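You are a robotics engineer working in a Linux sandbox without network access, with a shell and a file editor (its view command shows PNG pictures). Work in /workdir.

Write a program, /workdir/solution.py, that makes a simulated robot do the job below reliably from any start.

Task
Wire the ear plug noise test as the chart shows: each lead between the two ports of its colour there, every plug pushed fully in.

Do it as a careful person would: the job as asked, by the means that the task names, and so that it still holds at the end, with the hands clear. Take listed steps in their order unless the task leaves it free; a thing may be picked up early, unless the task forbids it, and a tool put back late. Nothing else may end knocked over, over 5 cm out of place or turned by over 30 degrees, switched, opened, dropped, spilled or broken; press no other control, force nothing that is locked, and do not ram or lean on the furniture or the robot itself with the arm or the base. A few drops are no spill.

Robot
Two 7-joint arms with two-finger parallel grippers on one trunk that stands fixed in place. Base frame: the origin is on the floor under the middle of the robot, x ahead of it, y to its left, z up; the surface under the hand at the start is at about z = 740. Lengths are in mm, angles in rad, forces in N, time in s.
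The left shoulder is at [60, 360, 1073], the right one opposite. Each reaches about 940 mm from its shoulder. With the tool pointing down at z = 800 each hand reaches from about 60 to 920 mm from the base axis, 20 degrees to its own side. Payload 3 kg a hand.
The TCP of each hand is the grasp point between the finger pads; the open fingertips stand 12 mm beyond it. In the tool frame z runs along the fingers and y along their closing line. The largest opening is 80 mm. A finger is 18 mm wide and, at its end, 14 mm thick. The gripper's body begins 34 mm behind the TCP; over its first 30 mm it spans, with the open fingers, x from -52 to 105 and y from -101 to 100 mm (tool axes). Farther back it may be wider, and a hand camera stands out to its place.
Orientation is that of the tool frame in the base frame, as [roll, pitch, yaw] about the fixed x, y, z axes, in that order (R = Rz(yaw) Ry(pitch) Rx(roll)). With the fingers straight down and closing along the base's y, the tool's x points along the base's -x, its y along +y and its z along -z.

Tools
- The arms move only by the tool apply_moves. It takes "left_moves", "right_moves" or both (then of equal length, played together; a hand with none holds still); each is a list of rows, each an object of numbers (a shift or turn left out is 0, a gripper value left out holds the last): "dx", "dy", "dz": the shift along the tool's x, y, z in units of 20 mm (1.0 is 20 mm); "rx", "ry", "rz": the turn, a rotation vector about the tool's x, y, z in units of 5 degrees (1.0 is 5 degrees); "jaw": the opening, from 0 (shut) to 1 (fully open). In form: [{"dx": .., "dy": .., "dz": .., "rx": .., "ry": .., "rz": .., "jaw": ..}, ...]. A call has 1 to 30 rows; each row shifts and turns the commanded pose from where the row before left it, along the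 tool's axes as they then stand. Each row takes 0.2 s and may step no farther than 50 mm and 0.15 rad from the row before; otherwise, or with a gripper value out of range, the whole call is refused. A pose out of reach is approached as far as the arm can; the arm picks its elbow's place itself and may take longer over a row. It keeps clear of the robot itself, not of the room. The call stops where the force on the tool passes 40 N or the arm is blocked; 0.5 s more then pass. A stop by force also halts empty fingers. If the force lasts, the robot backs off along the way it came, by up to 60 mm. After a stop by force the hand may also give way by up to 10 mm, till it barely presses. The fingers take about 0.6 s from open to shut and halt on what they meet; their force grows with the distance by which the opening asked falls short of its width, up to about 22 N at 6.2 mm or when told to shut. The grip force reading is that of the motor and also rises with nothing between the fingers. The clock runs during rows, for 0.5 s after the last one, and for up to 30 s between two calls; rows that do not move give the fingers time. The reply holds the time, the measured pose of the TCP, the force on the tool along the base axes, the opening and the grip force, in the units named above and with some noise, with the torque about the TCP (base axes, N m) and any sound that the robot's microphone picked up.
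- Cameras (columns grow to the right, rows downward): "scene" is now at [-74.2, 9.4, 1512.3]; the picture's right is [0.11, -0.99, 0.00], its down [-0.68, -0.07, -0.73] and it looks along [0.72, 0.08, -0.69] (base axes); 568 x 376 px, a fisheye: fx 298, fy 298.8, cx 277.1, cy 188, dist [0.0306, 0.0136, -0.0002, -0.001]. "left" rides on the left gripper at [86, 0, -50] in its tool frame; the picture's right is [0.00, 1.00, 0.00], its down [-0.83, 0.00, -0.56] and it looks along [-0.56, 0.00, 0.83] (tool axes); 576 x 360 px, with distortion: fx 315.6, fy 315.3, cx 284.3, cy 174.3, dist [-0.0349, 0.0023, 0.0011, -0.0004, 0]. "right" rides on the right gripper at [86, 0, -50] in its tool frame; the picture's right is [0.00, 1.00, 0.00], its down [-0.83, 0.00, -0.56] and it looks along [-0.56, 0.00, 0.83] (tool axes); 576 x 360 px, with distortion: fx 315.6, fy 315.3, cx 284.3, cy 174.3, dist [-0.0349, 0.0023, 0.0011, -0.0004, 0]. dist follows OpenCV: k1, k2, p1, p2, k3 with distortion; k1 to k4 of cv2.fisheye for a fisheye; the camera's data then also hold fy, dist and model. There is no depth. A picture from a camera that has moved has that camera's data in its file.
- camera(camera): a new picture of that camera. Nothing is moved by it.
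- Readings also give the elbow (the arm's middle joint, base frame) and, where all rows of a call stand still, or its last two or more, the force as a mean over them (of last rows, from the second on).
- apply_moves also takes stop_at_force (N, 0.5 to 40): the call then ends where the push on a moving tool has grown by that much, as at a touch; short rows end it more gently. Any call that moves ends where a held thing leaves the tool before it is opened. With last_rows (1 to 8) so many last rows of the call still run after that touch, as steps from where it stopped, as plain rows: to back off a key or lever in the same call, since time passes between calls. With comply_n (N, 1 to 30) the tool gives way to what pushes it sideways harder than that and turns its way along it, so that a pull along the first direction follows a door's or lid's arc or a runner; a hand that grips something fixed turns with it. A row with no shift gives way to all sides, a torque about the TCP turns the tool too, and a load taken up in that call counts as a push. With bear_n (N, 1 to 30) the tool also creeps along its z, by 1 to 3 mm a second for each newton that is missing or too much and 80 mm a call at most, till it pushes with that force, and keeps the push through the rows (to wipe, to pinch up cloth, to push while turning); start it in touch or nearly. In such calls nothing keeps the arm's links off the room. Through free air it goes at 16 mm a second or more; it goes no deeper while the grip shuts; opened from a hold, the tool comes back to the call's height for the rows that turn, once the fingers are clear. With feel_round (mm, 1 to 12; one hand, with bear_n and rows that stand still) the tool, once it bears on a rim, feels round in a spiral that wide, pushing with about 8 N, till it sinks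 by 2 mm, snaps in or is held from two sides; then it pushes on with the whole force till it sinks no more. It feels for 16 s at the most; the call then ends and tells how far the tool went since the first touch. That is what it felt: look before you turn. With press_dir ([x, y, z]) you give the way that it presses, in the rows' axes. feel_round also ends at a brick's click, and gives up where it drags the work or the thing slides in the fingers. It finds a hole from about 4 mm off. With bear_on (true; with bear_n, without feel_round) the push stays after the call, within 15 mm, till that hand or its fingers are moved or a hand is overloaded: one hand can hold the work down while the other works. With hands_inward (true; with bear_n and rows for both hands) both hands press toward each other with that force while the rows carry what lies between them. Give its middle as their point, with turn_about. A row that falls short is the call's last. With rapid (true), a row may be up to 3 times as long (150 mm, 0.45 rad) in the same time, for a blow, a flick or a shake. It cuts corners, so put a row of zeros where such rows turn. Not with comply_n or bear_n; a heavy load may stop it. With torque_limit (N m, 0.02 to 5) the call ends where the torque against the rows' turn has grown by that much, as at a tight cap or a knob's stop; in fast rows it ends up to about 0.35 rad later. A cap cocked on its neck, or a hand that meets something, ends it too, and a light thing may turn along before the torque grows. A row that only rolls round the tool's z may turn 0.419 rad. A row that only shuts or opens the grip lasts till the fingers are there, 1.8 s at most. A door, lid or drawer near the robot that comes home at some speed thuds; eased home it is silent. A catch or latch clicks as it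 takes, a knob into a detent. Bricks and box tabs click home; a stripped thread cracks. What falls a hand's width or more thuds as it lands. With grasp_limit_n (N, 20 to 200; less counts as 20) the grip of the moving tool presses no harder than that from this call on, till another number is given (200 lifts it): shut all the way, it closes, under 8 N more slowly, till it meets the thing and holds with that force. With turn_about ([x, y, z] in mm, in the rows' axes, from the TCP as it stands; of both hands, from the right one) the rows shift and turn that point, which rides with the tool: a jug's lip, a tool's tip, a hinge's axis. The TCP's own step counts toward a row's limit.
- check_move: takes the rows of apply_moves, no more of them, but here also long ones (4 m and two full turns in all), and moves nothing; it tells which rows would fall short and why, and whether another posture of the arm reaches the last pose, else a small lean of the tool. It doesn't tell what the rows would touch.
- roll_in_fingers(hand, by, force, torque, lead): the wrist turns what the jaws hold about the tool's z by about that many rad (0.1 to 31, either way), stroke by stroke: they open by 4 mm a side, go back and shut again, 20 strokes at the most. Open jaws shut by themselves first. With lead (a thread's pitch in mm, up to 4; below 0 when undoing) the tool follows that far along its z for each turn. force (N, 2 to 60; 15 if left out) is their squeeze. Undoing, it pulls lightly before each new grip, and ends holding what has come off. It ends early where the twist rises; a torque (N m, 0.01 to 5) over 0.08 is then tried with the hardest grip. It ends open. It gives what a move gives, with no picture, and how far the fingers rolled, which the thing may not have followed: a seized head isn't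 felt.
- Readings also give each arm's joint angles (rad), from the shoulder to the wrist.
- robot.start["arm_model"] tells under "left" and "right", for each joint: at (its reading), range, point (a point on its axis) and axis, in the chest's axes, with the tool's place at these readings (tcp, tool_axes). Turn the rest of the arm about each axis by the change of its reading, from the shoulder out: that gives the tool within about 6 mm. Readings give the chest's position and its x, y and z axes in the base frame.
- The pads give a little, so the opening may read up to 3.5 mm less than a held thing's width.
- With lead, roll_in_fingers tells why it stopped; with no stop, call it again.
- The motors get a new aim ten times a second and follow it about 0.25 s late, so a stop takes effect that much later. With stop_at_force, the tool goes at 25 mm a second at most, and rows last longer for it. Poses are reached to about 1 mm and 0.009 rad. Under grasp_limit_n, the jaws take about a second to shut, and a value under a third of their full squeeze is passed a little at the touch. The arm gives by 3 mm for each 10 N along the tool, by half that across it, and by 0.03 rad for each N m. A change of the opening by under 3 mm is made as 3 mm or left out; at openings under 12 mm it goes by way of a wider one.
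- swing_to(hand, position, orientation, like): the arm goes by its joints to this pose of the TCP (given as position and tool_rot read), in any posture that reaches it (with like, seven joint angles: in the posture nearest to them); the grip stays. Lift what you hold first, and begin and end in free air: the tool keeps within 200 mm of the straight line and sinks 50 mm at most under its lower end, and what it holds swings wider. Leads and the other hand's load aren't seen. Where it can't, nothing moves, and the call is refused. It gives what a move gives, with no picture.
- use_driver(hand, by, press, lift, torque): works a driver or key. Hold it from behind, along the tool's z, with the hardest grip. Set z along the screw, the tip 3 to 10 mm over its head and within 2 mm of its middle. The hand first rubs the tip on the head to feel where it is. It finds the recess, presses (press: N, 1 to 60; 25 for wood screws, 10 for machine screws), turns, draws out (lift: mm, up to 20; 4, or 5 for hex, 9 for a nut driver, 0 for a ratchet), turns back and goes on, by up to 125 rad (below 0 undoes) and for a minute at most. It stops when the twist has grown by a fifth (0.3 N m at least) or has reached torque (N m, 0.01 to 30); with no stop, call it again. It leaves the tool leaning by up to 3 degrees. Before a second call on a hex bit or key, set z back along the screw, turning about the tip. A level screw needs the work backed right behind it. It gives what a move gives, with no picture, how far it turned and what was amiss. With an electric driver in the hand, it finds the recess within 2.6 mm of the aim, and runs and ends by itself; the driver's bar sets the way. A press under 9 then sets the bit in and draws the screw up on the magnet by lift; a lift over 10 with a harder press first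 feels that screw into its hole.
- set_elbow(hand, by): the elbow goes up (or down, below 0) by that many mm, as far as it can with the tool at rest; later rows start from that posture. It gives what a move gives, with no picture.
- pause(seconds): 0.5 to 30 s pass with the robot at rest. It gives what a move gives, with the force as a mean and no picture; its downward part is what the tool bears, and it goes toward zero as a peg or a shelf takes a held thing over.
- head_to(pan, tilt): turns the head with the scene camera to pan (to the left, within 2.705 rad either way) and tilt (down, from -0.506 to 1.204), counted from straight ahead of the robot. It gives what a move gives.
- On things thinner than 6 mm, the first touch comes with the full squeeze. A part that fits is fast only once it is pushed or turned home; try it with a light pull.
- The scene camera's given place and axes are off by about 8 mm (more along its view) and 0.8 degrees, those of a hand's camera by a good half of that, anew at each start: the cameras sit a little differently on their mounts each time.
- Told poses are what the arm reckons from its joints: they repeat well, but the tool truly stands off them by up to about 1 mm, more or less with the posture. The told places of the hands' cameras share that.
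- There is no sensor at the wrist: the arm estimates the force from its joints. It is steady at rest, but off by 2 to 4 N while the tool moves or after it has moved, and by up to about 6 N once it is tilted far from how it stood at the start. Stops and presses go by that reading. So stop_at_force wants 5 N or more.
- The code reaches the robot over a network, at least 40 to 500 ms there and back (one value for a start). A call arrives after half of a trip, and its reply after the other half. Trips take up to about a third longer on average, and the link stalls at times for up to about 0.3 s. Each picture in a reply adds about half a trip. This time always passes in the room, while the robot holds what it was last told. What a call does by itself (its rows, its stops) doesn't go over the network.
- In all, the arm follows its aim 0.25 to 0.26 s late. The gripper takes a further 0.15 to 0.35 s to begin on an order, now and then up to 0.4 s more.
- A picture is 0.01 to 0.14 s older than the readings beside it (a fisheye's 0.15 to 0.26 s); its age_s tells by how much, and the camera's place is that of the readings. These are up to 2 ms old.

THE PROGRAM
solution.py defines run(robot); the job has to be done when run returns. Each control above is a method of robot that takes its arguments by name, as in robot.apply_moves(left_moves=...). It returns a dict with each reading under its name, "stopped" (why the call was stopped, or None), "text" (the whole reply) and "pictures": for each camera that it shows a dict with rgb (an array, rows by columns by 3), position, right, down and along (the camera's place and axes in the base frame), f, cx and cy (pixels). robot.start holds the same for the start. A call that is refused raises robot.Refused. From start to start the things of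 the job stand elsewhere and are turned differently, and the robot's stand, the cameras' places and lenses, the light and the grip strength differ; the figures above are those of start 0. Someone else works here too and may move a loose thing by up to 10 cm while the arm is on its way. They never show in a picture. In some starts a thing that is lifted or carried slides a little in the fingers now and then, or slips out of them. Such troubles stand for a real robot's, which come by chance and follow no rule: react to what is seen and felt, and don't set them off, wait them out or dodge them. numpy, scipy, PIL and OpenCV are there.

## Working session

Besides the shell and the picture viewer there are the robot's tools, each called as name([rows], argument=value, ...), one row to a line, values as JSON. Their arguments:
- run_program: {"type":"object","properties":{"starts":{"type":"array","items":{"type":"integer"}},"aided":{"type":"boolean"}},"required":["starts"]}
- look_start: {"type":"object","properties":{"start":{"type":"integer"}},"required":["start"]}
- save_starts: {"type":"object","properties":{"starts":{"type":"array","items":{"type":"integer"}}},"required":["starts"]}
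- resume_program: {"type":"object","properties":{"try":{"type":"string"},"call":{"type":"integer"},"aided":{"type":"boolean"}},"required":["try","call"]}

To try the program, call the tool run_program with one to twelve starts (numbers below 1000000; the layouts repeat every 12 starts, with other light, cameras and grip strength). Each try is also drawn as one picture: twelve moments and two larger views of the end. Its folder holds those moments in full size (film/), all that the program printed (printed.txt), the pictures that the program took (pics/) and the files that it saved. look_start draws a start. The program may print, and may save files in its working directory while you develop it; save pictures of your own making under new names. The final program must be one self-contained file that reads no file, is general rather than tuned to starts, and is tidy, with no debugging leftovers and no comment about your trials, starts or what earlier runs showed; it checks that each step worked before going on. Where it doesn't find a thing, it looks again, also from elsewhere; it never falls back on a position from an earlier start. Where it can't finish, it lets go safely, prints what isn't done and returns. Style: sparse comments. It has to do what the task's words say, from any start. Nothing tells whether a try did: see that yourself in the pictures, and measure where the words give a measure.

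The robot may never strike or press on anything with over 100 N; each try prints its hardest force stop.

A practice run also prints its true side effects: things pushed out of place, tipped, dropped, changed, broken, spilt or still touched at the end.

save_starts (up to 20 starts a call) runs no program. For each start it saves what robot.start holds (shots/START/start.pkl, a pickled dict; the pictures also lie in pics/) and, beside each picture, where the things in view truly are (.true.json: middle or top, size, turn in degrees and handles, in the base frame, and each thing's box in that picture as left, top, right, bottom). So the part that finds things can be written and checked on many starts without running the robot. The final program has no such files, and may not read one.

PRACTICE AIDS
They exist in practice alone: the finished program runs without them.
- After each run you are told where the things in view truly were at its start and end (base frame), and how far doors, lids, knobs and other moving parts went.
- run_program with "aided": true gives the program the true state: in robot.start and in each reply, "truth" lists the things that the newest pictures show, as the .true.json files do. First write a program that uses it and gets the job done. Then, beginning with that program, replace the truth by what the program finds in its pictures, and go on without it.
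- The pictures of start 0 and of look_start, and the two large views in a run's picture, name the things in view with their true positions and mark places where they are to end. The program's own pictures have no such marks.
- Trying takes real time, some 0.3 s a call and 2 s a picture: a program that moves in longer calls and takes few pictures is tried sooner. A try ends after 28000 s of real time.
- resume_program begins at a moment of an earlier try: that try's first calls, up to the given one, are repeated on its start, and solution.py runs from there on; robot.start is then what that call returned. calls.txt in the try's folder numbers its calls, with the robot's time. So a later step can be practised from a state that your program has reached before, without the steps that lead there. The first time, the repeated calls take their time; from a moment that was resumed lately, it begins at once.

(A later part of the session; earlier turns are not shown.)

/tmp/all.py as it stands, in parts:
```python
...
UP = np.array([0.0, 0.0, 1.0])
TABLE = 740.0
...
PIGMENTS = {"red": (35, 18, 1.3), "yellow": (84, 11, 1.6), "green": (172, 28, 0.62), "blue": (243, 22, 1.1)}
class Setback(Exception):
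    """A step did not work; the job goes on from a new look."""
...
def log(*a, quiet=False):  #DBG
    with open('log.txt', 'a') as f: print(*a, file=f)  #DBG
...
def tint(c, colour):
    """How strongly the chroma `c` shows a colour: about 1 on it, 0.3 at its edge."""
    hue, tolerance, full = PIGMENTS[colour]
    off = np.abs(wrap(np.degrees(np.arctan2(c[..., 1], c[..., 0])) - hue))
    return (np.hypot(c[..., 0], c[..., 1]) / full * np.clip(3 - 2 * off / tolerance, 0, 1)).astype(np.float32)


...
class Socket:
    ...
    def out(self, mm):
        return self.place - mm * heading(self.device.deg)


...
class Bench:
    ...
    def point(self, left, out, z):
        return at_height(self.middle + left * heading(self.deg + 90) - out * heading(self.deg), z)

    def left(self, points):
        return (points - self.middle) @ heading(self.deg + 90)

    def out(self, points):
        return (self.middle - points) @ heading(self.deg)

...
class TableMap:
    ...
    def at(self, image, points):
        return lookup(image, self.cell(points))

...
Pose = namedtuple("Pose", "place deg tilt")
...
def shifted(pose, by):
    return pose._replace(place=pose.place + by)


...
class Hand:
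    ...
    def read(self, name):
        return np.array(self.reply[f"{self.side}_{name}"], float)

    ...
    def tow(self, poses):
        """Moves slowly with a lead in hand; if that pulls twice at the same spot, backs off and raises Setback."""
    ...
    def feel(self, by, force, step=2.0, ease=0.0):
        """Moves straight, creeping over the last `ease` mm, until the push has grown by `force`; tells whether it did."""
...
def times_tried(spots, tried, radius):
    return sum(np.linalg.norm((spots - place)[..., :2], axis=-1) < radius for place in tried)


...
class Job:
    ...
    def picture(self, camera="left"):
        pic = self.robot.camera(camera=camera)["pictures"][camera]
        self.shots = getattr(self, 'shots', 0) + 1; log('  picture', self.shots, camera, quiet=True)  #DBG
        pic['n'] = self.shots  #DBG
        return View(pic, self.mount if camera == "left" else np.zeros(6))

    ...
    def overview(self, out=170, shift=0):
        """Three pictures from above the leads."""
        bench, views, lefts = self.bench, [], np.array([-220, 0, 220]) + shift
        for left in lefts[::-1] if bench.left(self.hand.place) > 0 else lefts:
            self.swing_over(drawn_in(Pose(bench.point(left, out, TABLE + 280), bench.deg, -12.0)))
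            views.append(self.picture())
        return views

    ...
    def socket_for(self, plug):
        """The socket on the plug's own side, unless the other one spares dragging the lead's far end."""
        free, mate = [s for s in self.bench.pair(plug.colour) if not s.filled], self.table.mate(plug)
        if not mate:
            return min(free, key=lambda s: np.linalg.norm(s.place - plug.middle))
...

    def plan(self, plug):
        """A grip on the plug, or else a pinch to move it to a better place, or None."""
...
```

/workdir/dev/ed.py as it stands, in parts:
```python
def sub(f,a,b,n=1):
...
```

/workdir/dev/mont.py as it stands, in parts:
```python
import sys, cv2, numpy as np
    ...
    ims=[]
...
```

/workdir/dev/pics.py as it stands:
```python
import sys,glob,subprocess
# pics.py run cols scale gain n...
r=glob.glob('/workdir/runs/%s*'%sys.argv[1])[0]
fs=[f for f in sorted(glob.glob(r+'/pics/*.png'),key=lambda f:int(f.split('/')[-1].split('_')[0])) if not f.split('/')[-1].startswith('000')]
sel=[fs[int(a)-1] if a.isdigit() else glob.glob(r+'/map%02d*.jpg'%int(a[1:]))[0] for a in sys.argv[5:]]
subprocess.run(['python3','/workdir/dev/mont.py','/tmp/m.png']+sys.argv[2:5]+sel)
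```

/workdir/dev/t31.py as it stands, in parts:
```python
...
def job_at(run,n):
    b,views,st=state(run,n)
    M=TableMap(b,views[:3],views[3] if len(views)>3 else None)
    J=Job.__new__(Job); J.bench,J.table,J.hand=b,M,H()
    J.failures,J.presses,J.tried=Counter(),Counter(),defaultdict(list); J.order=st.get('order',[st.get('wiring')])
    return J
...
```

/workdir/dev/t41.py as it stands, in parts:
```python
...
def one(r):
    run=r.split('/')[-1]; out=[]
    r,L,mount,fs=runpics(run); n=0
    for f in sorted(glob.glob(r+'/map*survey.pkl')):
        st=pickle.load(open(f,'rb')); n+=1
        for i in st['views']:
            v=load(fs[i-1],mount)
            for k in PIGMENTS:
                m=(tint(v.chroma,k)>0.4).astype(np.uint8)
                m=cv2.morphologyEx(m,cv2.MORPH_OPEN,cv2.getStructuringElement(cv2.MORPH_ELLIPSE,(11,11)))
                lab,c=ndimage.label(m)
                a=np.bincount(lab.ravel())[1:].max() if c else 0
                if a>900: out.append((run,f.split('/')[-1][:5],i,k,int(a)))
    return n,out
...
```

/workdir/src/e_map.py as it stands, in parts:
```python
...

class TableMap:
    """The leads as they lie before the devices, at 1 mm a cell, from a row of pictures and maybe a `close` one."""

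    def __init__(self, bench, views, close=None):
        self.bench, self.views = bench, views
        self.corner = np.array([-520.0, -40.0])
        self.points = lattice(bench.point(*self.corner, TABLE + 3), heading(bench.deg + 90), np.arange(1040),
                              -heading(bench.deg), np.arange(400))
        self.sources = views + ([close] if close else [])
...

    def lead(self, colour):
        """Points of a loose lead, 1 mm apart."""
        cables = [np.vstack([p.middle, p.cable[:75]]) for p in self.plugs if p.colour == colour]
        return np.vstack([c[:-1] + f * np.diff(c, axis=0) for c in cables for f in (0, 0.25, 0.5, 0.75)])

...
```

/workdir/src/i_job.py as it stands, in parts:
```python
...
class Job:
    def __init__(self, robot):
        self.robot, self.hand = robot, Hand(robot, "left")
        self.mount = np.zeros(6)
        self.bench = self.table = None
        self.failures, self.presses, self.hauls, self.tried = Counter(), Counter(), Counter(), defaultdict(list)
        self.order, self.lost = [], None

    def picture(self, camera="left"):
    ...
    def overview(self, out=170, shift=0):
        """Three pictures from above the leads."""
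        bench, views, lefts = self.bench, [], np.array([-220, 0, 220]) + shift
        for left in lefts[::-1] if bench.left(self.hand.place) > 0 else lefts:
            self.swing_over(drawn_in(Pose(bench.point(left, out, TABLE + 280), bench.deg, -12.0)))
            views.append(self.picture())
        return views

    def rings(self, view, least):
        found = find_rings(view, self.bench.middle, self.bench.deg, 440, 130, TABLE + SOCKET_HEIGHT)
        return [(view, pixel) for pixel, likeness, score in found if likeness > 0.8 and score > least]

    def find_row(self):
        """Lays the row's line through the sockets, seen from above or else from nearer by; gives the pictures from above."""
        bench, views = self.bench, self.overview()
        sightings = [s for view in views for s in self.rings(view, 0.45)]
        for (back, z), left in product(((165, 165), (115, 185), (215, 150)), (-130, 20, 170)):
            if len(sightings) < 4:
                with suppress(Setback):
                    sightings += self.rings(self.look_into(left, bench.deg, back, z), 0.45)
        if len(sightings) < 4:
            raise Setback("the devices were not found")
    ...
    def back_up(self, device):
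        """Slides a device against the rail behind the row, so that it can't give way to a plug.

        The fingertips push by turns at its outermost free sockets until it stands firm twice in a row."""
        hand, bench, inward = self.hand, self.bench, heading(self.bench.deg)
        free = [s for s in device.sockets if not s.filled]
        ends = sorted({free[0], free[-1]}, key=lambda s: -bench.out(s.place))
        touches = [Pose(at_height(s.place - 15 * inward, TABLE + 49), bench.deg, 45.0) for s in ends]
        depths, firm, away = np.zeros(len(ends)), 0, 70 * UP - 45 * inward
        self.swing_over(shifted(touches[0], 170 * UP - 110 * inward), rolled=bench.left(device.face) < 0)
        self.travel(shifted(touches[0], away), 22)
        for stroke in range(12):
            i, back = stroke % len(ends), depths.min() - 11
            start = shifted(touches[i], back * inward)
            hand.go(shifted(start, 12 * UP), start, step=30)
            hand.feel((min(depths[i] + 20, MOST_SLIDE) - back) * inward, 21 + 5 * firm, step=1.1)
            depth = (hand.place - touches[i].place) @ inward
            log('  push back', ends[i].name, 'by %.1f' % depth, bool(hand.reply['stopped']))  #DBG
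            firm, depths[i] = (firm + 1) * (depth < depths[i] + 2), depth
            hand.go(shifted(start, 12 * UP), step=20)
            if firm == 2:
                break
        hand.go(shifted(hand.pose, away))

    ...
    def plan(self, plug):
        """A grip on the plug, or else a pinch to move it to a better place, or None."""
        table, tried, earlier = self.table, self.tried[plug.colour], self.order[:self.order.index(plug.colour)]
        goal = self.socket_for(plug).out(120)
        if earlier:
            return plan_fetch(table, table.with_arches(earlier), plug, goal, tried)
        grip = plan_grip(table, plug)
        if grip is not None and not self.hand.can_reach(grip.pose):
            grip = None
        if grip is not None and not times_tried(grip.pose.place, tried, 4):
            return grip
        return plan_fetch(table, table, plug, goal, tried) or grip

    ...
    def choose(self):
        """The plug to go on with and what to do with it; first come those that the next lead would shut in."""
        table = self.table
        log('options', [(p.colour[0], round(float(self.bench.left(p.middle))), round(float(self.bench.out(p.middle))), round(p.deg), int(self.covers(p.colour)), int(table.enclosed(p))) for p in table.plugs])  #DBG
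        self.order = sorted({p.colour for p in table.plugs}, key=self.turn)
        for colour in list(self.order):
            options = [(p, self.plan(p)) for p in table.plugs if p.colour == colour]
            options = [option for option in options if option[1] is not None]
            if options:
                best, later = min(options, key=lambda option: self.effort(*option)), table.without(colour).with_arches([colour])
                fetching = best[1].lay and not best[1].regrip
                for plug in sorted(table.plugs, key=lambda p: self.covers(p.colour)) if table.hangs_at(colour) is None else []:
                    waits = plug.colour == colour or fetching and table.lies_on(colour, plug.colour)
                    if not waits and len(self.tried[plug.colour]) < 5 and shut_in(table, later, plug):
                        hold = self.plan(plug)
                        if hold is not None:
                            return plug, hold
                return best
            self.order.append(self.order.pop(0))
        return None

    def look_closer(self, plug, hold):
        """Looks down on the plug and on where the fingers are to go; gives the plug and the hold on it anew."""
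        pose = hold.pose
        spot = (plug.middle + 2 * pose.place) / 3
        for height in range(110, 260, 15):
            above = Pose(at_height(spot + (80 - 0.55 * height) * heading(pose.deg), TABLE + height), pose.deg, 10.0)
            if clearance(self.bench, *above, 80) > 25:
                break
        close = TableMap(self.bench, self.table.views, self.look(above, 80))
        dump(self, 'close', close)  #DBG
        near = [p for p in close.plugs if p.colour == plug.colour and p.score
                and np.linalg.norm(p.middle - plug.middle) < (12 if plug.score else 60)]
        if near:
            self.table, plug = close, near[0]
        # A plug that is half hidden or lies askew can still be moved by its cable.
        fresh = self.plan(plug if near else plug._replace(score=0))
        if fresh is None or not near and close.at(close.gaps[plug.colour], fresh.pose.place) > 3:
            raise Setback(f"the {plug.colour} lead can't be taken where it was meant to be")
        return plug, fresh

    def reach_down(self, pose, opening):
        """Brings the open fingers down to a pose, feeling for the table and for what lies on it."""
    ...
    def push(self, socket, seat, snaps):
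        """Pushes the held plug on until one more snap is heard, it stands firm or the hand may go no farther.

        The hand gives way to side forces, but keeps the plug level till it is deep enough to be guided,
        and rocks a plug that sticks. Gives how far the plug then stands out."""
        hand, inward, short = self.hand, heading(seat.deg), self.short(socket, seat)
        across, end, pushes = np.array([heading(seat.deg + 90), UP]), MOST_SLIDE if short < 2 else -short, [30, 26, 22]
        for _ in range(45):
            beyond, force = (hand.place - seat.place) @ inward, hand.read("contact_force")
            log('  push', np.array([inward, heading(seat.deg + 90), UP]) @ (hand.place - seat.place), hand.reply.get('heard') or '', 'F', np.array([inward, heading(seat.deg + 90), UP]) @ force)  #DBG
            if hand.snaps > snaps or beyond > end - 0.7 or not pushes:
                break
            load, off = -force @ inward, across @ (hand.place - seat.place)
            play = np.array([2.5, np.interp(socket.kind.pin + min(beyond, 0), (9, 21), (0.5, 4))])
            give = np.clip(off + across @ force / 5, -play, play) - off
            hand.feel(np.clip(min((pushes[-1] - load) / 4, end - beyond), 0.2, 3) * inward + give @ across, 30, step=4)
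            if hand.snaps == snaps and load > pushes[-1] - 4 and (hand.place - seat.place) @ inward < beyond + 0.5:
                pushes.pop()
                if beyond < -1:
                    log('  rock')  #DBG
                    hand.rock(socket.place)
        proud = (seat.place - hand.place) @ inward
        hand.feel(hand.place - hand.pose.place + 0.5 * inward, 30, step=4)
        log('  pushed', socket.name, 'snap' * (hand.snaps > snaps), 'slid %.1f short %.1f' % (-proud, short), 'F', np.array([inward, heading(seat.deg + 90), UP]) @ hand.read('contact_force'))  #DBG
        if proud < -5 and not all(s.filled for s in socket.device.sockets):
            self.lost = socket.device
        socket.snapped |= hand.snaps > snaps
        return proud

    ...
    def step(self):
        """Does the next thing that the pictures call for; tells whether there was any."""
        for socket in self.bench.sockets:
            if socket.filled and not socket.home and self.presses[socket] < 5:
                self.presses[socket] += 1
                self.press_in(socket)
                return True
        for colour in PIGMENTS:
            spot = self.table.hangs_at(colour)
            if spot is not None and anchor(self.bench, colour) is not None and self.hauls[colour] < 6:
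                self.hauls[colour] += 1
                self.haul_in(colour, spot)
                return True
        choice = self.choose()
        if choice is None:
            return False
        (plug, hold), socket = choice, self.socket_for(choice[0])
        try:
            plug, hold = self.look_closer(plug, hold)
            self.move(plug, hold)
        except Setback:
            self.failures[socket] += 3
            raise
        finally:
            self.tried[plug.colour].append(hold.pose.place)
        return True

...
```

```bash
cd /workdir; cat dev/ed.py; cat dev/build.py; cat > /tmp/e1.py <<'E'
exec(open('/workdir/dev/ed.py').read())
sub(J,'''        self.order, self.lost = [], None
''','''        self.order, self.barred, self.lost = [], [], None
''')
sub(J,'''        goal = self.socket_for(plug).out(120)
        if earlier:''','''        goal = self.socket_for(plug).out(120)
        if times_tried(plug.middle, self.barred, 10):
            return None
        if earlier:''')
sub(J,'''                return best
            self.order.append(self.order.pop(0))
''','''                return best
            for plug in table.neighbours(colour):
                hold = self.plan(plug) if len(self.tried[plug.colour]) < 5 else None
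                if hold is not None:
                    return plug, hold
            self.order.append(self.order.pop(0))
''')
sub(J,'''        """The plug to go on with and what to do with it; first come those that the next lead would shut in."""''',
'''        """The plug to go on with and what to do with it; first come those that the next lead would shut in or that bar it."""''')
sub(J,'''        if fresh is None or not near and close.at(close.gaps[plug.colour], fresh.pose.place) > 3:
            raise Setback(f"the {plug.colour} lead can't be taken where it was meant to be")
''','''        if fresh is None or not near and close.at(close.gaps[plug.colour], fresh.pose.place) > 3:
            self.barred.append(plug.middle)
            raise Setback(f"the {plug.colour} lead can't be taken where it was meant to be")
        self.barred.clear()
''')
sub(J,'''        if choice is None:
            return False
''','''        if choice is None:
            self.barred.clear()
            return False
''')
sub(E,'''    def lead(self, colour):''','''    def neighbours(self, colour):
        """The other leads' plugs that lie close to this one's, the nearest first."""
        gaps = [min(np.linalg.norm(p.middle - own.middle) for own in self.plugs if own.colour == colour) for p in self.plugs]
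        return [self.plugs[i] for i in np.argsort(gaps) if self.plugs[i].colour != colour and gaps[i] < 70]

    def lead(self, colour):''')
sub(J,'''until it stands firm twice in a row."""''','''until it stands firm and square."""''')
sub(J,'''21 + 5 * firm, step=1.1)''','''min(21 + 5 * firm, 28), step=1.1)''')
sub(J,'''            if firm == 2:
                break
''','''            if firm == 4 or firm > 1 and np.ptp([bench.out(s.place) for s in ends] - depths) < 6:
                break
''')
sub(J,'''            if hand.snaps > snaps or beyond > end - 0.7 or not pushes:
                break
            load, off = -force @ inward, across @ (hand.place - seat.place)
''','''            load, off = -force @ inward, across @ (hand.place - seat.place)
            slides_off = hand.opening < socket.kind.radius or beyond > 4 and off[1] > 3
            if hand.snaps > snaps or beyond > end - 0.7 or not pushes or slides_off:
                break
''')
sub(J,'''            hand.feel(np.clip(min((pushes[-1] - load) / 4, end - beyond), 0.2, 3) * inward + give @ across, 30, step=4)
''','''            if hand.feel(np.clip(min((pushes[-1] - load) / 4, end - beyond), 0.2, 3) * inward + give @ across, 30, step=4):
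                break
''')
E
python3 /tmp/e1.py; sed -i 's/J.order=st.get/J.barred=[]; J.order=st.get/' dev/t31.py; python3 dev/t31.py 041_start128 10 12 | cut -c1-250; grep -h "push back" runs/041*/log.txt | awk '{print $3,$4}' | sort | uniq -c
```

```text
def sub(f,a,b,n=1):
    s=open(f).read(); assert s.count(a)>=1,(f,a); assert n!=1 or s.count(a)==1,(f,a,s.count(a)); open(f,'w').write(s.replace(a,b))
def between(f,start,end,new):
    s=open(f).read(); i=s.index(start); j=s.index(end,i) if end else len(s); open(f,'w').write(s[:i]+new+s[j:])
A,E,D,G,H,J='src/a_geom.py','src/e_map.py','src/d_bench.py','src/g_hand.py','src/h_plan.py','src/i_job.py'
import glob,sys,re,pickle
import numpy as np
src=''.join(open(f).read() for f in sorted(glob.glob('/workdir/src/*.py')))
if 'final' in sys.argv: src=''.join(l for l in src.splitlines(True) if '#DBG' not in l)
if 'resume' in sys.argv:
    run,n=sys.argv[2],int(sys.argv[3]); r=glob.glob('/workdir/runs/%s*'%run)[0]
    st=pickle.load(open(glob.glob(r+'/map%02d*.pkl'%n)[0],'rb'))
    mount=st.get('mount'); mount=eval(re.findall(r'mount (\[.*\])',open(r+'/log.txt').read())[-1]) if mount is None else mount.tolist()
    fs=[f for f in sorted(glob.glob(r+'/pics/*.png'),key=lambda f:int(f.split('/')[-1].split('_')[0])) if not f.split('/')[-1].startswith('000')]
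    print('resume',r.split('/')[-1],'at call',fs[st['views'][2]-1].split('/')[-1])
    src=src.replace('            self.prepare()\n','            restore(self)\n')+'''
def restore(job):
    job.mount[:] = %r; b = job.bench = Bench(np.array(%r), %r); job.hand.stay()
    for d, (f, deg) in zip(b.devices, %r): d.face, d.deg = np.array(f), deg
    for s, (c, f, h) in zip(b.sockets, %r): s.colour, s.filled, s.home = c, f, h
    b.limits = tuple(np.array(x) for x in %r)
'''%(mount,st['middle'].tolist(),float(st['deg']),[(f.tolist(),float(d)) for f,d in st['devices']],[(c,bool(f),bool(h)) for c,f,h in st['sockets']],[x.tolist() for x in st['limits']])
if 'resume' in sys.argv and len(sys.argv)>4: src=src.replace('ROUNDS = 40','ROUNDS = '+sys.argv[4])
compile(src,'solution.py','exec')
open('/workdir/solution.py','w').write(src); print(len(src.splitlines()),'lines')
041_start128 10 r(269,134) y(278,203) y(-182,181) g(-163,142) g(298,154) b(217,111) b(-244,87) | rbyg fetch green(298,154) over -35 tilt 0 cost 8.8  to (230,182,61) 2.3s
041_start128 12 r(270,134) y(278,203) y(-182,180) g(-163,141) g(298,154) b(217,111) b(-244,86) | rbyg fetch green(298,154) over -35 tilt 0 cost 8.8  to (230,182,61) 2.1s
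     38 battery pack
     56 level meter
     43 speaker INPUT
     59 test ears
```

View /tmp/m.png

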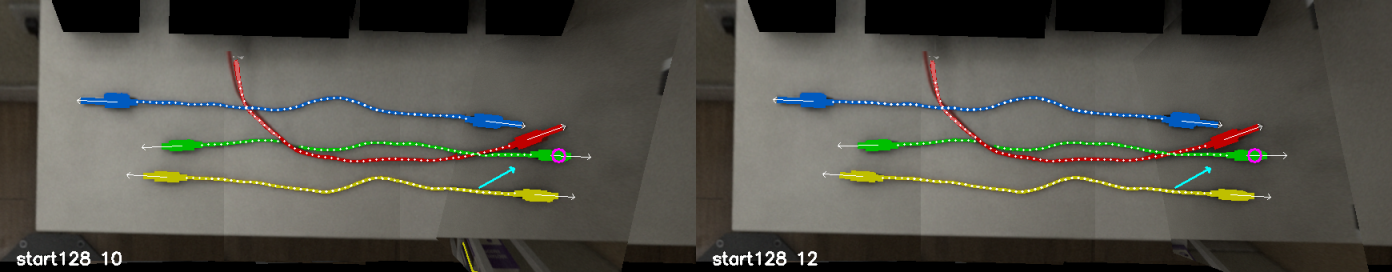

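```bash
cd /workdir; cat > /tmp/e2.py <<'E'
exec(open('/workdir/dev/ed.py').read())
sub(E,'''class TableMap:''','''def on_fingers(view):
    """Whether a picture from high above the table shows a cable so wide that it must hang on the fingers."""
    disc = cv2.getStructuringElement(cv2.MORPH_ELLIPSE, (11, 11))
    return any(cv2.morphologyEx(np.uint8(tint(view.chroma, k) > 0.4), cv2.MORPH_OPEN, disc).sum() > 2500 for k in PIGMENTS)


class TableMap:''')
sub(J,'''        self.order, self.barred, self.lost = [], [], None
''','''        self.order, self.barred, self.lost, self.shed_turns = [], [], None, [70, -70, 70, -70]
''')
sub(J,'''            views.append(self.picture())
        return views
''','''            views.append(self.picture())
            if self.shed_turns and on_fingers(views[-1]):
                self.shed(self.shed_turns.pop())
                return self.overview(out, shift)
        return views

    def shed(self, turn):
        """Lowers a cable that hangs on the fingers onto the table, and turns them out from under it."""
        low = Pose(self.bench.point(self.bench.left(self.hand.place) / 2, 160, TABLE + 60), self.bench.deg, 0.0)
        turned = low._replace(deg=low.deg + turn)
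        log('  SHED', turn)  #DBG
        self.hand.tow([shifted(low, 150 * UP), low]); self.picture(); self.hand.tow([turned]); self.picture()  #DBG
        self.hand.tow([turned._replace(tilt=35.0)]); self.picture(); self.hand.tow([shifted(turned, 60 * UP)]); self.picture()  #DBG
        return  #DBG
        self.hand.tow([shifted(low, 150 * UP), low, turned, turned._replace(tilt=35.0), shifted(turned, 60 * UP)])
''')
E
python3 /tmp/e2.py; sed -i 's/a=np.bincount(lab.ravel())\[1:\].max() if c else 0/a=m.sum()/; s/a>900/a>500/' dev/t41.py; python3 dev/t41.py | sort -t, -k5 -n | tail -6; python3 dev/build.py resume 037_start114 19 1; grep -n "" runs/037_start114/calls.txt | sed -n '1,3p'; python3 dev/pics.py 037_start114 3 1 1.2 75 76 77
```

```text
('037_start108', 'map26', 117, 'blue', 735)
('037_start108', 'map26', 118, 'blue', 758)
('037_start116', 'map07', 39, 'red', 768)
('037_start114', 'map19', 75, 'green', 5483)
('037_start114', 'map19', 77, 'green', 6606)
('037_start114', 'map19', 76, 'green', 7641)
resume 037_start114 at call 451_left.png
1888 lines
1:1 2.6 s apply_moves
2:2 4.1 s apply_moves
3:3 5.5 s head_to
```

View /tmp/m.png

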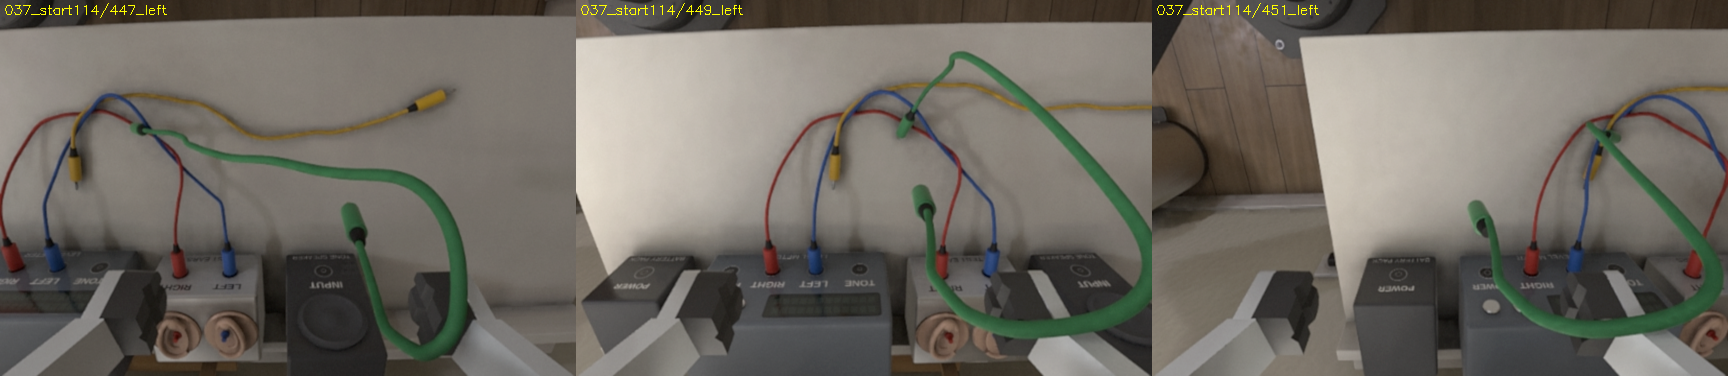

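resume_program(try="037_start114", call=451)

```text
start 114: the program ran to its end; ended at 1036 s after 113 calls; force stops 0; side effects: level meter was pushed out of place; blue lead is still touched; picture: runs/042_start114/film.png
truly, at the start (base frame, mm): yellow lead middle [681.0, 269.0, 743.0]; yellow plug middle [832.0, 445.0, 746.0], turned -42.0 degrees; yellow plug middle [533.0, 91.0, 746.0], turned 135.0 degrees; blue lead middle [684.0, 117.0, 743.0]; blue plug middle [850.0, 290.0, 747.0], turned 126.0 degrees; blue plug middle [518.0, -56.0, 748.0], turned -34.0 degrees; red lead middle [658.0, 167.0, 743.0]; red plug middle [834.0, 329.0, 747.0], turned 130.0 degrees; red plug middle [482.0, 4.0, 747.0], turned -37.0 degrees; green lead middle [615.0, 154.0, 747.0]; green plug middle [642.0, 99.0, 746.0], turned -55.0 degrees; green plug middle [467.0, 33.0, 746.0], turned -40.0 degrees; battery pack middle [579.0, -127.0, 784.0], turned -135.0 degrees; level meter middle [709.0, 5.0, 799.0], turned -135.0 degrees
truly, at the end (base frame, mm): yellow lead middle [763.0, 282.0, 797.0]; yellow plug middle [671.0, 155.0, 816.0], turned -65.0 degrees; blue lead middle [660.0, 208.0, 883.0]; blue plug middle [800.0, 201.0, 781.0], turned -118.0 degrees; blue plug middle [642.0, 111.0, 814.0], turned -127.0 degrees; red lead middle [633.0, 200.0, 832.0]; red plug middle [774.0, 147.0, 780.0], turned 63.0 degrees; red plug middle [605.0, 74.0, 813.0], turned -14.0 degrees; green lead middle [665.0, 403.0, 707.0]; level meter middle [669.0, 50.0, 812.0], turned -133.0 degrees; test ear block middle [837.0, 149.0, 787.0], turned -117.0 degrees; wiring chart middle [844.0, -23.0, 934.0], turned -135.0 degrees; tone speaker middle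 [959.0, 245.0, 816.0], turned -135.0 degrees; battery pack middle [580.0, -127.0, 784.0], turned -135.0 degrees
Not done: no plug is seated in speaker INPUT, level meter POWER, battery pack POWER
```

```bash
cd /workdir; cut -c1-190 runs/042_start114/log.txt | sed 's/stopped in row.*TOUCH.*/TOUCH/' | head -70; ls runs/042_start114/pics | wc -l
```

```text
   play 7 {} [448.   55.3 970.2] F [ 0.1 -0.6 -0.6] op 10.8 q [ 1.4 -0.1 -0.8  2.6 -0.5  0.3  0.6]  
   swing [ 0.1  0.6 -0.6] [-0.2  0.   0. ] q [ 0.8  0.  -0.2  2.2 -0.   1.2 -0.1] 
  picture 1 left
  SHED -70
   play 12 {'stop_at_force': 9} [541.1 137.2 799.8] F [ 0.9 -0.5  1.9] op 10.8 q [ 0.7  0.5 -0.2  2.3  0.2  0.4 -0.5]  
  picture 2 left
   play 9 {'stop_at_force': 9} [541.1 137.3 800.3] F [1.2 1.4 1.8] op 10.8 q [ 0.4  0.4  0.   2.3 -0.   0.4 -1.6]  
  picture 3 left
   play 5 {'stop_at_force': 9} [541.1 136.8 800.5] F [-1.2  0.6  0.7] op 10.8 q [-0.2  0.6  0.5  2.2  0.6  0.7 -2.3]  
  picture 4 left
   play 5 {'stop_at_force': 9} [541.9 137.3 860.5] F [ 0.3 -0.5  1.3] op 10.8 q [ 0.3  0.3  0.1  2.3 -0.1  0.5 -1.5]  
  picture 5 left
   play 4 {} [538.5 141.5 970. ] F [0.6 0.1 0.2] op 10.8 q [ 0.2  0.1  0.2  2.3 -0.   0.8 -1.6]  
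   swing [-0.1  0.4  0.2] [-0.2 -0.1 -0.1] q [ 0.4  0.   0.3  2.2 -0.   1.2 -0.1] 
  picture 6 left
  SHED 70
   play 12 {'stop_at_force': 9} [541.5 136.4 800. ] F [ 0.3 -0.5  3.6] op 10.8 q [ 0.3  0.4  0.1  2.3 -0.1  0.4 -0.3]  
  picture 7 left
   play 9 {'stop_at_force': 9} [541.3 136.9 799.6] F [0.6 1.  1.3] op 10.8 q [ 0.5  0.4 -0.1  2.3  0.1  0.4  0.8]  
  picture 8 left
   play 5 {'stop_at_force': 9} [540.9 136.1 799.7] F [ 0.3 -0.3  0.5] op 10.8 q [ 1.5  0.8 -0.9  2.4 -0.2 -0.1  1.4]  
  picture 9 left
   play 5 {'stop_at_force': 9} [541.3 136.7 860.2] F [ 1.  -2.1  1.1] op 10.8 q [ 0.7  0.3 -0.2  2.3  0.1  0.6  0.7]  
  picture 10 left
   play 4 {} [537.7 140.9 969.4] F [ 1.3 -1.9  0.6] op 10.8 q [ 0.7  0.1 -0.3  2.3  0.   0.8  0.8]  
   swing [ 0.2 -0.1  0.1] [ 0.3 -0.1  0.3] q [ 0.8  0.  -0.1  2.2 -0.   1.2 -0.1] 
  picture 11 left
  SHED -70
   play 12 {'stop_at_force': 9} [541.1 136.6 799.7] F [1.5 0.9 3. ] op 10.8 q [ 0.6  0.4 -0.1  2.3  0.1  0.4 -0.5]  
  picture 12 left
   play 9 {'stop_at_force': 9} [540.6 136.  799.5] F [ 1.9 -1.4  0.7] op 10.8 q [ 0.3  0.4  0.1  2.3 -0.1  0.4 -1.5]  
  picture 13 left
   play 5 {'stop_at_force': 9} [541.  136.1 800.4] F [-1.5  1.6  0.9] op 10.8 q [-0.3  0.6  0.6  2.2  0.5  0.7 -2.2]  
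  picture 14 left
   play 5 {'stop_at_force': 9} [540.9 137.1 860.4] F [ 0.  -0.5  1.4] op 10.8 q [ 0.2  0.3  0.2  2.3 -0.1  0.5 -1.5]  
  picture 15 left
   play 4 {} [537.6 139.7 969.7] F [-0.3  0.3 -0.3] op 10.8 q [ 0.2  0.1  0.2  2.3 -0.   0.8 -1.6]  
   swing [-0.2 -0.2  0. ] [ 0.1  0.  -0.1] q [ 0.3  0.   0.3  2.2 -0.   1.2 -0.1] 
  picture 16 left
  SHED 70
   play 12 {'stop_at_force': 9} [540.7 136.5 800.4] F [-0.5 -2.7  3.2] op 10.8 q [ 0.2  0.4  0.2  2.3 -0.2  0.4 -0.3]  
  picture 17 left
   play 9 {'stop_at_force': 9} [540.9 136.8 799.9] F [0.7 0.2 1.2] op 10.8 q [ 0.5  0.4 -0.1  2.3  0.1  0.4  0.8]  
  picture 18 left
   play 5 {'stop_at_force': 9} [540.7 137.  800.5] F [-0.2 -2.5  1.1] op 10.8 q [ 1.5  0.8 -0.9  2.4 -0.3 -0.1  1.5]  
  picture 19 left
   play 5 {'stop_at_force': 9} [540.6 136.7 860.1] F [ 1.3 -0.3  0.9] op 10.8 q [ 0.6  0.3 -0.2  2.3  0.1  0.6  0.8]  
  picture 20 left
   play 4 {} [537.1 140.3 969.4] F [-0.1  0.   2.2] op 10.8 q [ 0.7  0.1 -0.2  2.3  0.   0.8  0.8]  
   swing [-0.4 -0.4 -0.4] [-0.1 -0.2  0.3] q [ 0.7  0.  -0.1  2.2 -0.   1.2 -0.1] 
  picture 21 left
   swing [-0.4 -0.8 -0.2] [ 0.1  0.  -0. ] q [ 0.3  0.2  0.   1.9 -0.1  1.2 -0.5] 
  picture 22 left
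   swing [-0.4 -0.4 -0.4] [-0.3  0.   0.3] q [ 0.1  0.7 -0.1  1.2 -0.1  1.4 -0.8] 
  picture 23 left
  inspect test ears LEFT [-1.5 -0.5  0. ] 0.63
  inspect test ears RIGHT [-2.5  0.   0. ] 0.71
  inspect level meter LEFT [-1.5  0.5 -2. ] 0.57
  inspect level meter RIGHT [-1.  -0.5  2. ] 0.74
MAP map01_survey clock 939.5
options [('y', 369, 187, 41, 0, 0), ('y', -41, 116, -58, 0, 0)]
   play 8 {} [630.  139.2 850.6] F [ 0.6 -1.4 -0.2] op 80.0 q [ 0.2  0.5  0.1  2.1  0.1  0.5 -0.8] thud 
  picture 24 left
MAP map02_close clock 946.1
   play 2 {} [618.5 156.8 847.5] F [ 2.5 -1.1  0.9] op 19.2 q [ 0.3  0.5  0.   2.1 -0.   0.6 -0.6]  
   play 1 {} [618.  156.3 802.6] F [ 1.  -1.3  2.3] op 19.2 q [ 0.3  0.6  0.   2.  -0.   0.5 -0.6]  
   play 3 {'stop_at_force': 9} [617.7 156.7 778.7] F [ 1.6 -1.   2.8] op 19.2 q [ 0.3  0.6  0.   2.  -0.1  0.5 -0.6]  
   play 1 {} [617.6 156.7 776.4] F [ 1.  -0.4  2.6] op 19.2 q [ 0.3  0.6  0.   2.  -0.1  0.5 -0.6]  
   play 1 {} [618.7 156.9 776.6] F [-0.6 -0.7  2.9] op 19.2 q [ 0.3  0.6  0.   2.  -0.1  0.5 -0.6]  
   play 1 {} [617.4 156.8 777.7] F [ 0.7 -0.8  1.2] op 19.2 q [ 0.3  0.6  0.   2.  -0.1  0.5 -0.6]  
62
```

```bash
cd /workdir; ls runs/042_start114/pics/*.png | tr '\n' ' ' | sed 's#runs/042_start114/pics/##g' | cut -c1-900; python3 dev/pics.py 042_start114 4 0.75 1.2 1 2 3 4 5 6 7 8 9 10 11 12
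```

```text
501_left.png 504_left.png 507_left.png 509_left.png 511_left.png 513_left.png 516_left.png 518_left.png 520_left.png 522_left.png 524_left.png 527_left.png 530_left.png 532_left.png 534_left.png 536_left.png 539_left.png 541_left.png 543_left.png 545_left.png 547_left.png 550_left.png 552_left.png 554_left.png 558_left.png 572_left.png 577_left.png 581_left.png 583_left.png 585_left.png 615_left.png 
```

View /tmp/m.png

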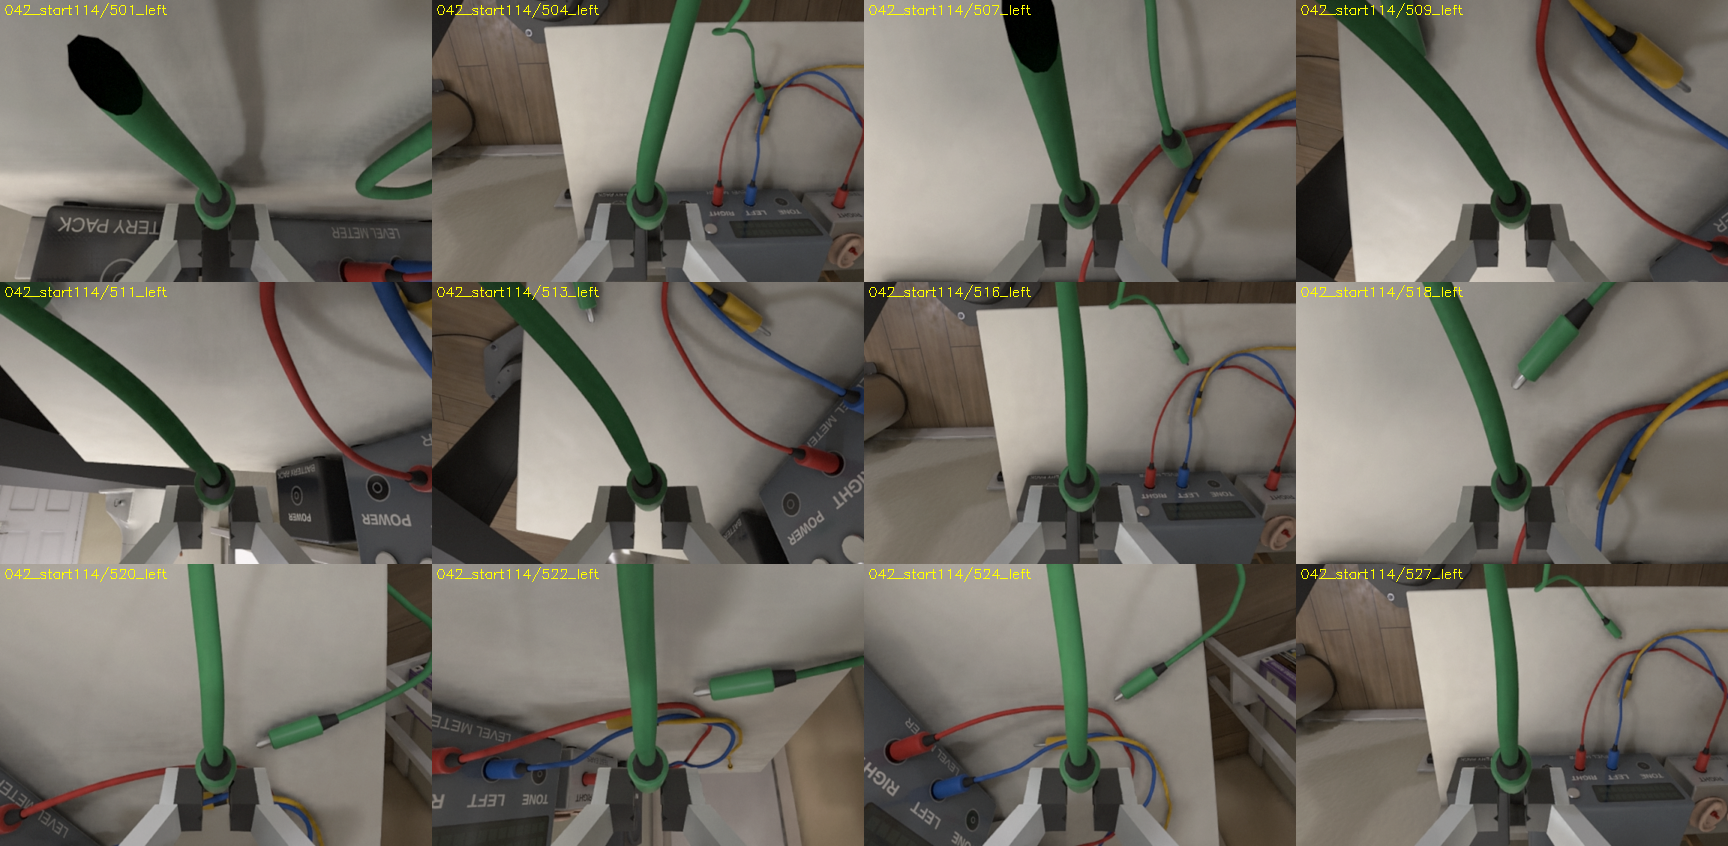

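```bash
cd /workdir; cut -c1-190 runs/042_start114/log.txt | sed 's/stopped in row.*TOUCH.*/TOUCH/' | sed -n '71,140p'; grep -n camera runs/037_start114/calls.txt | sed -n '74,78p'; python3 dev/pics.py 042_start114 4 0.75 1.2 25 26 27 28 29 30 31
```

```text
   play 1 {} [618.5 157.  776.7] F [0.2 0.1 0.9] op 19.2 q [ 0.3  0.6  0.   2.  -0.1  0.5 -0.6]  
   play 18 {'stop_at_force': 6} [618.5 157.1 754.2] F [ 1.4 -1.3  3.2] op 19.2 q [ 0.3  0.7  0.   2.  -0.1  0.5 -0.6]  
  down: off [ 0.4  0.2 -2.6]
   play 1 {} [618.6 156.9 756.5] F [ 1.  -1.6 -0.5] op 19.2 q [ 0.3  0.7  0.   2.  -0.1  0.5 -0.6]  
   play 1 {} [617.6 156.8 756.9] F [ 2.2 -1.6  0.3] op 19.2 q [ 0.3  0.7  0.   2.  -0.1  0.5 -0.6]  
  lay yellow at (-13, 103, -87) regrip
  pinch -40.0 121.0 deg -59 tilt 0 open 19 over -20 fwd True cost 4.3
   play 1 {} [617.6 156.7 756.9] F [ 2.2 -1.7  0.4] op 10.4 q [ 0.3  0.7  0.   2.  -0.1  0.5 -0.6]  
   play 13 {'stop_at_force': 9} [616.5 157.5 815.3] F [ 2.5 -4.1  0.3] op 10.4 q [ 0.3  0.5  0.1  2.1 -0.1  0.6 -0.6]  TOUCH
   play 10 {'stop_at_force': 9} [649.9 165.4 781.1] F [ 1.  -1.4  4. ] op 10.4 q [ 0.2  0.7  0.1  1.9 -0.2  0.6 -1.1]  
  picture 25 left
   play 5 {'stop_at_force': 8} [649.4 167.7 758.9] F [ 1.6 -0.8  1.1] op 10.4 q [ 0.2  0.7  0.1  1.9 -0.2  0.5 -1.1]  
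   play 1 {} [649.3 167.6 759. ] F [ 1.8 -0.5  1.1] op 22.4 q [ 0.2  0.7  0.1  1.9 -0.2  0.5 -1.1]  
   play 4 {} [649.5 173.5 759. ] F [ 0.4 -1.7  0.2] op 22.4 q [-0.4  0.9  0.7  2.   0.2  0.4 -1.6]  
   play 6 {'stop_at_force': 6} [649.5 174.9 755. ] F [-1.7 -2.5  4.8] op 22.4 q [-0.4  0.9  0.6  2.   0.1  0.3 -1.6]  
  regrip: off [-0.7  0.6  0.1]
  picture 26 left
  grip yellow -5.0 112.0 -87 skew -29 tilt 31 behind 27 -> level meter TONE back 0
   play 1 {} [649.8 175.1 755. ] F [-1.3 -3.   5.1] op 10.4 q [-0.4  0.9  0.6  2.   0.1  0.3 -1.6]  
   play 13 {'stop_at_force': 9} [649.6 173.3 834.5] F [-1.7  0.4  1.3] op 10.4 q [-0.3  0.6  0.6  2.2  0.5 -0.1 -1.1]  
   play 1 {} [649.8 173.3 819.7] F [-1.4 -1.2  1.6] op 10.4 q [-0.3  0.7  0.6  2.2  0.5 -0.1 -1.1]  
  picture 27 left
  held [10.4  0.2  0.4] 0.39
   play 2 {} [660.6 184.7 818.9] F [-0.9 -0.6 -0.5] op 10.4 q [-0.3  0.7  0.6  2.2  0.5 -0.1 -1.1]  
  picture 28 left
  held [8.9 0.  0.7] 0.58
   play 3 {} [638.  162.5 819.4] F [0.8 2.  2.6] op 10.4 q [-0.2  0.6  0.6  2.2  0.5 -0.1 -1.1]  
  picture 29 left
  held [ 8.7 -0.6  0.9] 0.44
   play 3 {'stop_at_force': 9} [682.  140.5 789. ] F [-2.5  1.4  1.6] op 10.4 q [-0.1  0.8  0.5  2.   0.5 -0.1 -1.1]  
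   play 1 {} [687.9 135.3 788.9] F [-2.5  3.9 -1. ] op 10.4 q [-0.1  0.8  0.5  2.   0.5 -0.1 -1.1]  
   play 1 {} [690.2 134.6 788.9] F [-2.9  4.6  0. ] op 10.4 q [-0.1  0.8  0.5  2.   0.5 -0.1 -1.1]  
   play 1 {} [689.9 134.2 789.1] F [-0.3  6.  -1.2] op 10.4 q [-0.1  0.8  0.5  2.   0.5 -0.1 -1.1]  
   play 1 {} [689.4 134.1 788.9] F [ 2.   5.5 -0.6] op 10.4 q [-0.1  0.8  0.5  2.   0.5 -0.1 -1.1]  
   play 13 {'stop_at_force': 6} [694.3 129.3 789.3] F [-1.   0.4  0.6] op 10.4 q [-0.   0.8  0.4  2.   0.5 -0.1 -1.1]  TOUCH
  poke 0 0 depth 1.7 side 0.7 up 0.3
   play 8 {'stop_at_force': 9} [694.9 129.3 789.1] F [-1.   2.1  0. ] op 10.4 q [-0.   0.8  0.4  2.   0.5 -0.1 -1.1]  TOUCH
  again depth 2.2 True F [-2.2  0.8  0. ]
   play 1 {} [689.6 134.5 788.8] F [-0.8 -1.5 -0.5] op 10.4 q [-0.1  0.8  0.5  2.   0.5 -0.1 -1.1]  
   play 1 {} [689.6 134.6 787.3] F [-2.   0.2  1.6] op 10.4 q [-0.1  0.8  0.5  2.   0.5 -0.1 -1.1]  
   play 1 {} [688.7 134.3 787.2] F [-2.4  2.4  3.6] op 10.4 q [-0.1  0.8  0.5  2.   0.5 -0.1 -1.1]  
   play 1 {} [688.7 134.1 786.4] F [-4.3  3.9  4.5] op 10.4 q [-0.1  0.8  0.5  2.   0.5 -0.1 -1.1]  
   play 1 {} [688.7 134.1 786.4] F [-3.7  3.5  4.2] op 10.4 q [-0.1  0.8  0.5  2.   0.5 -0.1 -1.1]  
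   play 13 {'stop_at_force': 6} [689.  133.2 785.9] F [-0.7  1.   0.7] op 10.4 q [-0.1  0.8  0.5  2.   0.5 -0.1 -1.1]  TOUCH
  poke 0 -2.5 depth -4.8 side -0.3 up -0.6
   play 8 {'stop_at_force': 9} [692.  131.7 785.7] F [-0.6  1.  -0.1] op 10.4 q [-0.   0.8  0.4  2.   0.5 -0.1 -1.1]  TOUCH
  again depth -1.6 False F [-1.1  0.3 -0.1]
  push [-15.6   0.7  -3.3]  F [-1.1  0.3 -0.1]
   play 2 {'stop_at_force': 30} [693.5 130.  786.2] F [ 0.2  5.  -2.8] op 10.4 q [-0.   0.8  0.4  2.   0.5 -0.1 -1. ]  
  push [-13.3   0.6  -2.8]  F [-3.4  3.7 -2.8]
   play 1 {'stop_at_force': 30} [695.2 128.7 787.4] F [-3.1  4.4 -2.8] op 10.4 q [-0.   0.8  0.4  2.   0.5 -0.  -1. ]  
  push [-11.2   0.9  -1.6]  F [-5.3  0.9 -2.8]
   play 1 {'stop_at_force': 30} [697.6 127.2 789.3] F [-2.8  6.7 -2.6] op 10.4 q [-0.   0.8  0.4  2.   0.5 -0.  -1. ]  
  push [-8.4  1.5  0.3]  F [-6.7  2.7 -2.6]
   play 1 {'stop_at_force': 30} [700.5 125.7 789.5] F [-2.8  6.7 -2.6] op 10.4 q [-0.   0.8  0.4  1.9  0.5 -0.  -1. ]  
  push [-5.3  2.5  0.5]  F [-6.7  2.7 -2.6]
   play 1 {'stop_at_force': 30} [702.4 123.7 789.4] F [-4.2  7.  -1.8] op 10.4 q [ 0.   0.8  0.4  1.9  0.5 -0.  -1. ]  
  push [-2.6  2.4  0.4]  F [-7.9  2.  -1.8]
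   play 1 {'stop_at_force': 30} [702.4 123.7 789.5] F [-12.4  11.1   1.2] op 10.4 q [ 0.   0.8  0.4  1.9  0.5 -0.  -1. ]  
  push [-2.6  2.4  0.5]  F [-16.6  -0.9   1.2]
   play 1 {'stop_at_force': 30} [702.5 123.6 789.5] F [-14.3  13.7   1.3] op 10.4 q [ 0.   0.8  0.4  1.9  0.5 -0.  -1. ]  
  push [-2.4  2.4  0.5]  F [-19.8  -0.5   1.3]
   play 1 {'stop_at_force': 30} [703.4 123.3 789.2] F [-14.8  13.2   0.8] op 10.4 q [ 0.   0.8  0.4  1.9  0.5 -0.  -1. ]  
  push [-1.6  2.9  0.2]  F [-19.8  -1.2   0.8]
   play 1 {'stop_at_force': 30} [703.4 123.2 789.1] F [-14.5  13.7   1.1] op 10.4 q [ 0.   0.8  0.4  1.9  0.5 -0.  -1. ]  
  rock
   play 20 {} [706.1 119.4 789.3] F [-2.1  7.4 -0.7] op 10.8 q [ 0.   0.8  0.4  1.9  0.4 -0.  -1. ] snap 
  push [3.1 2.  0.3] snap F [-6.7  3.7 -0.7]
   play 1 {'stop_at_force': 30} [706.1 119.5 789.1] F [-2.8  6.   2.5] op 10.8 q [ 0.   0.8  0.4  1.9  0.4 -0.  -1. ]  
  pushed level meter TONE snap slid 3.1 short 0.0 F [-6.2  2.3  2.5]
392:392 702.3 s camera
400:400 713.5 s camera
402:402 715.8 s camera
404:404 718.4 s camera
406:406 723.7 s camera
```

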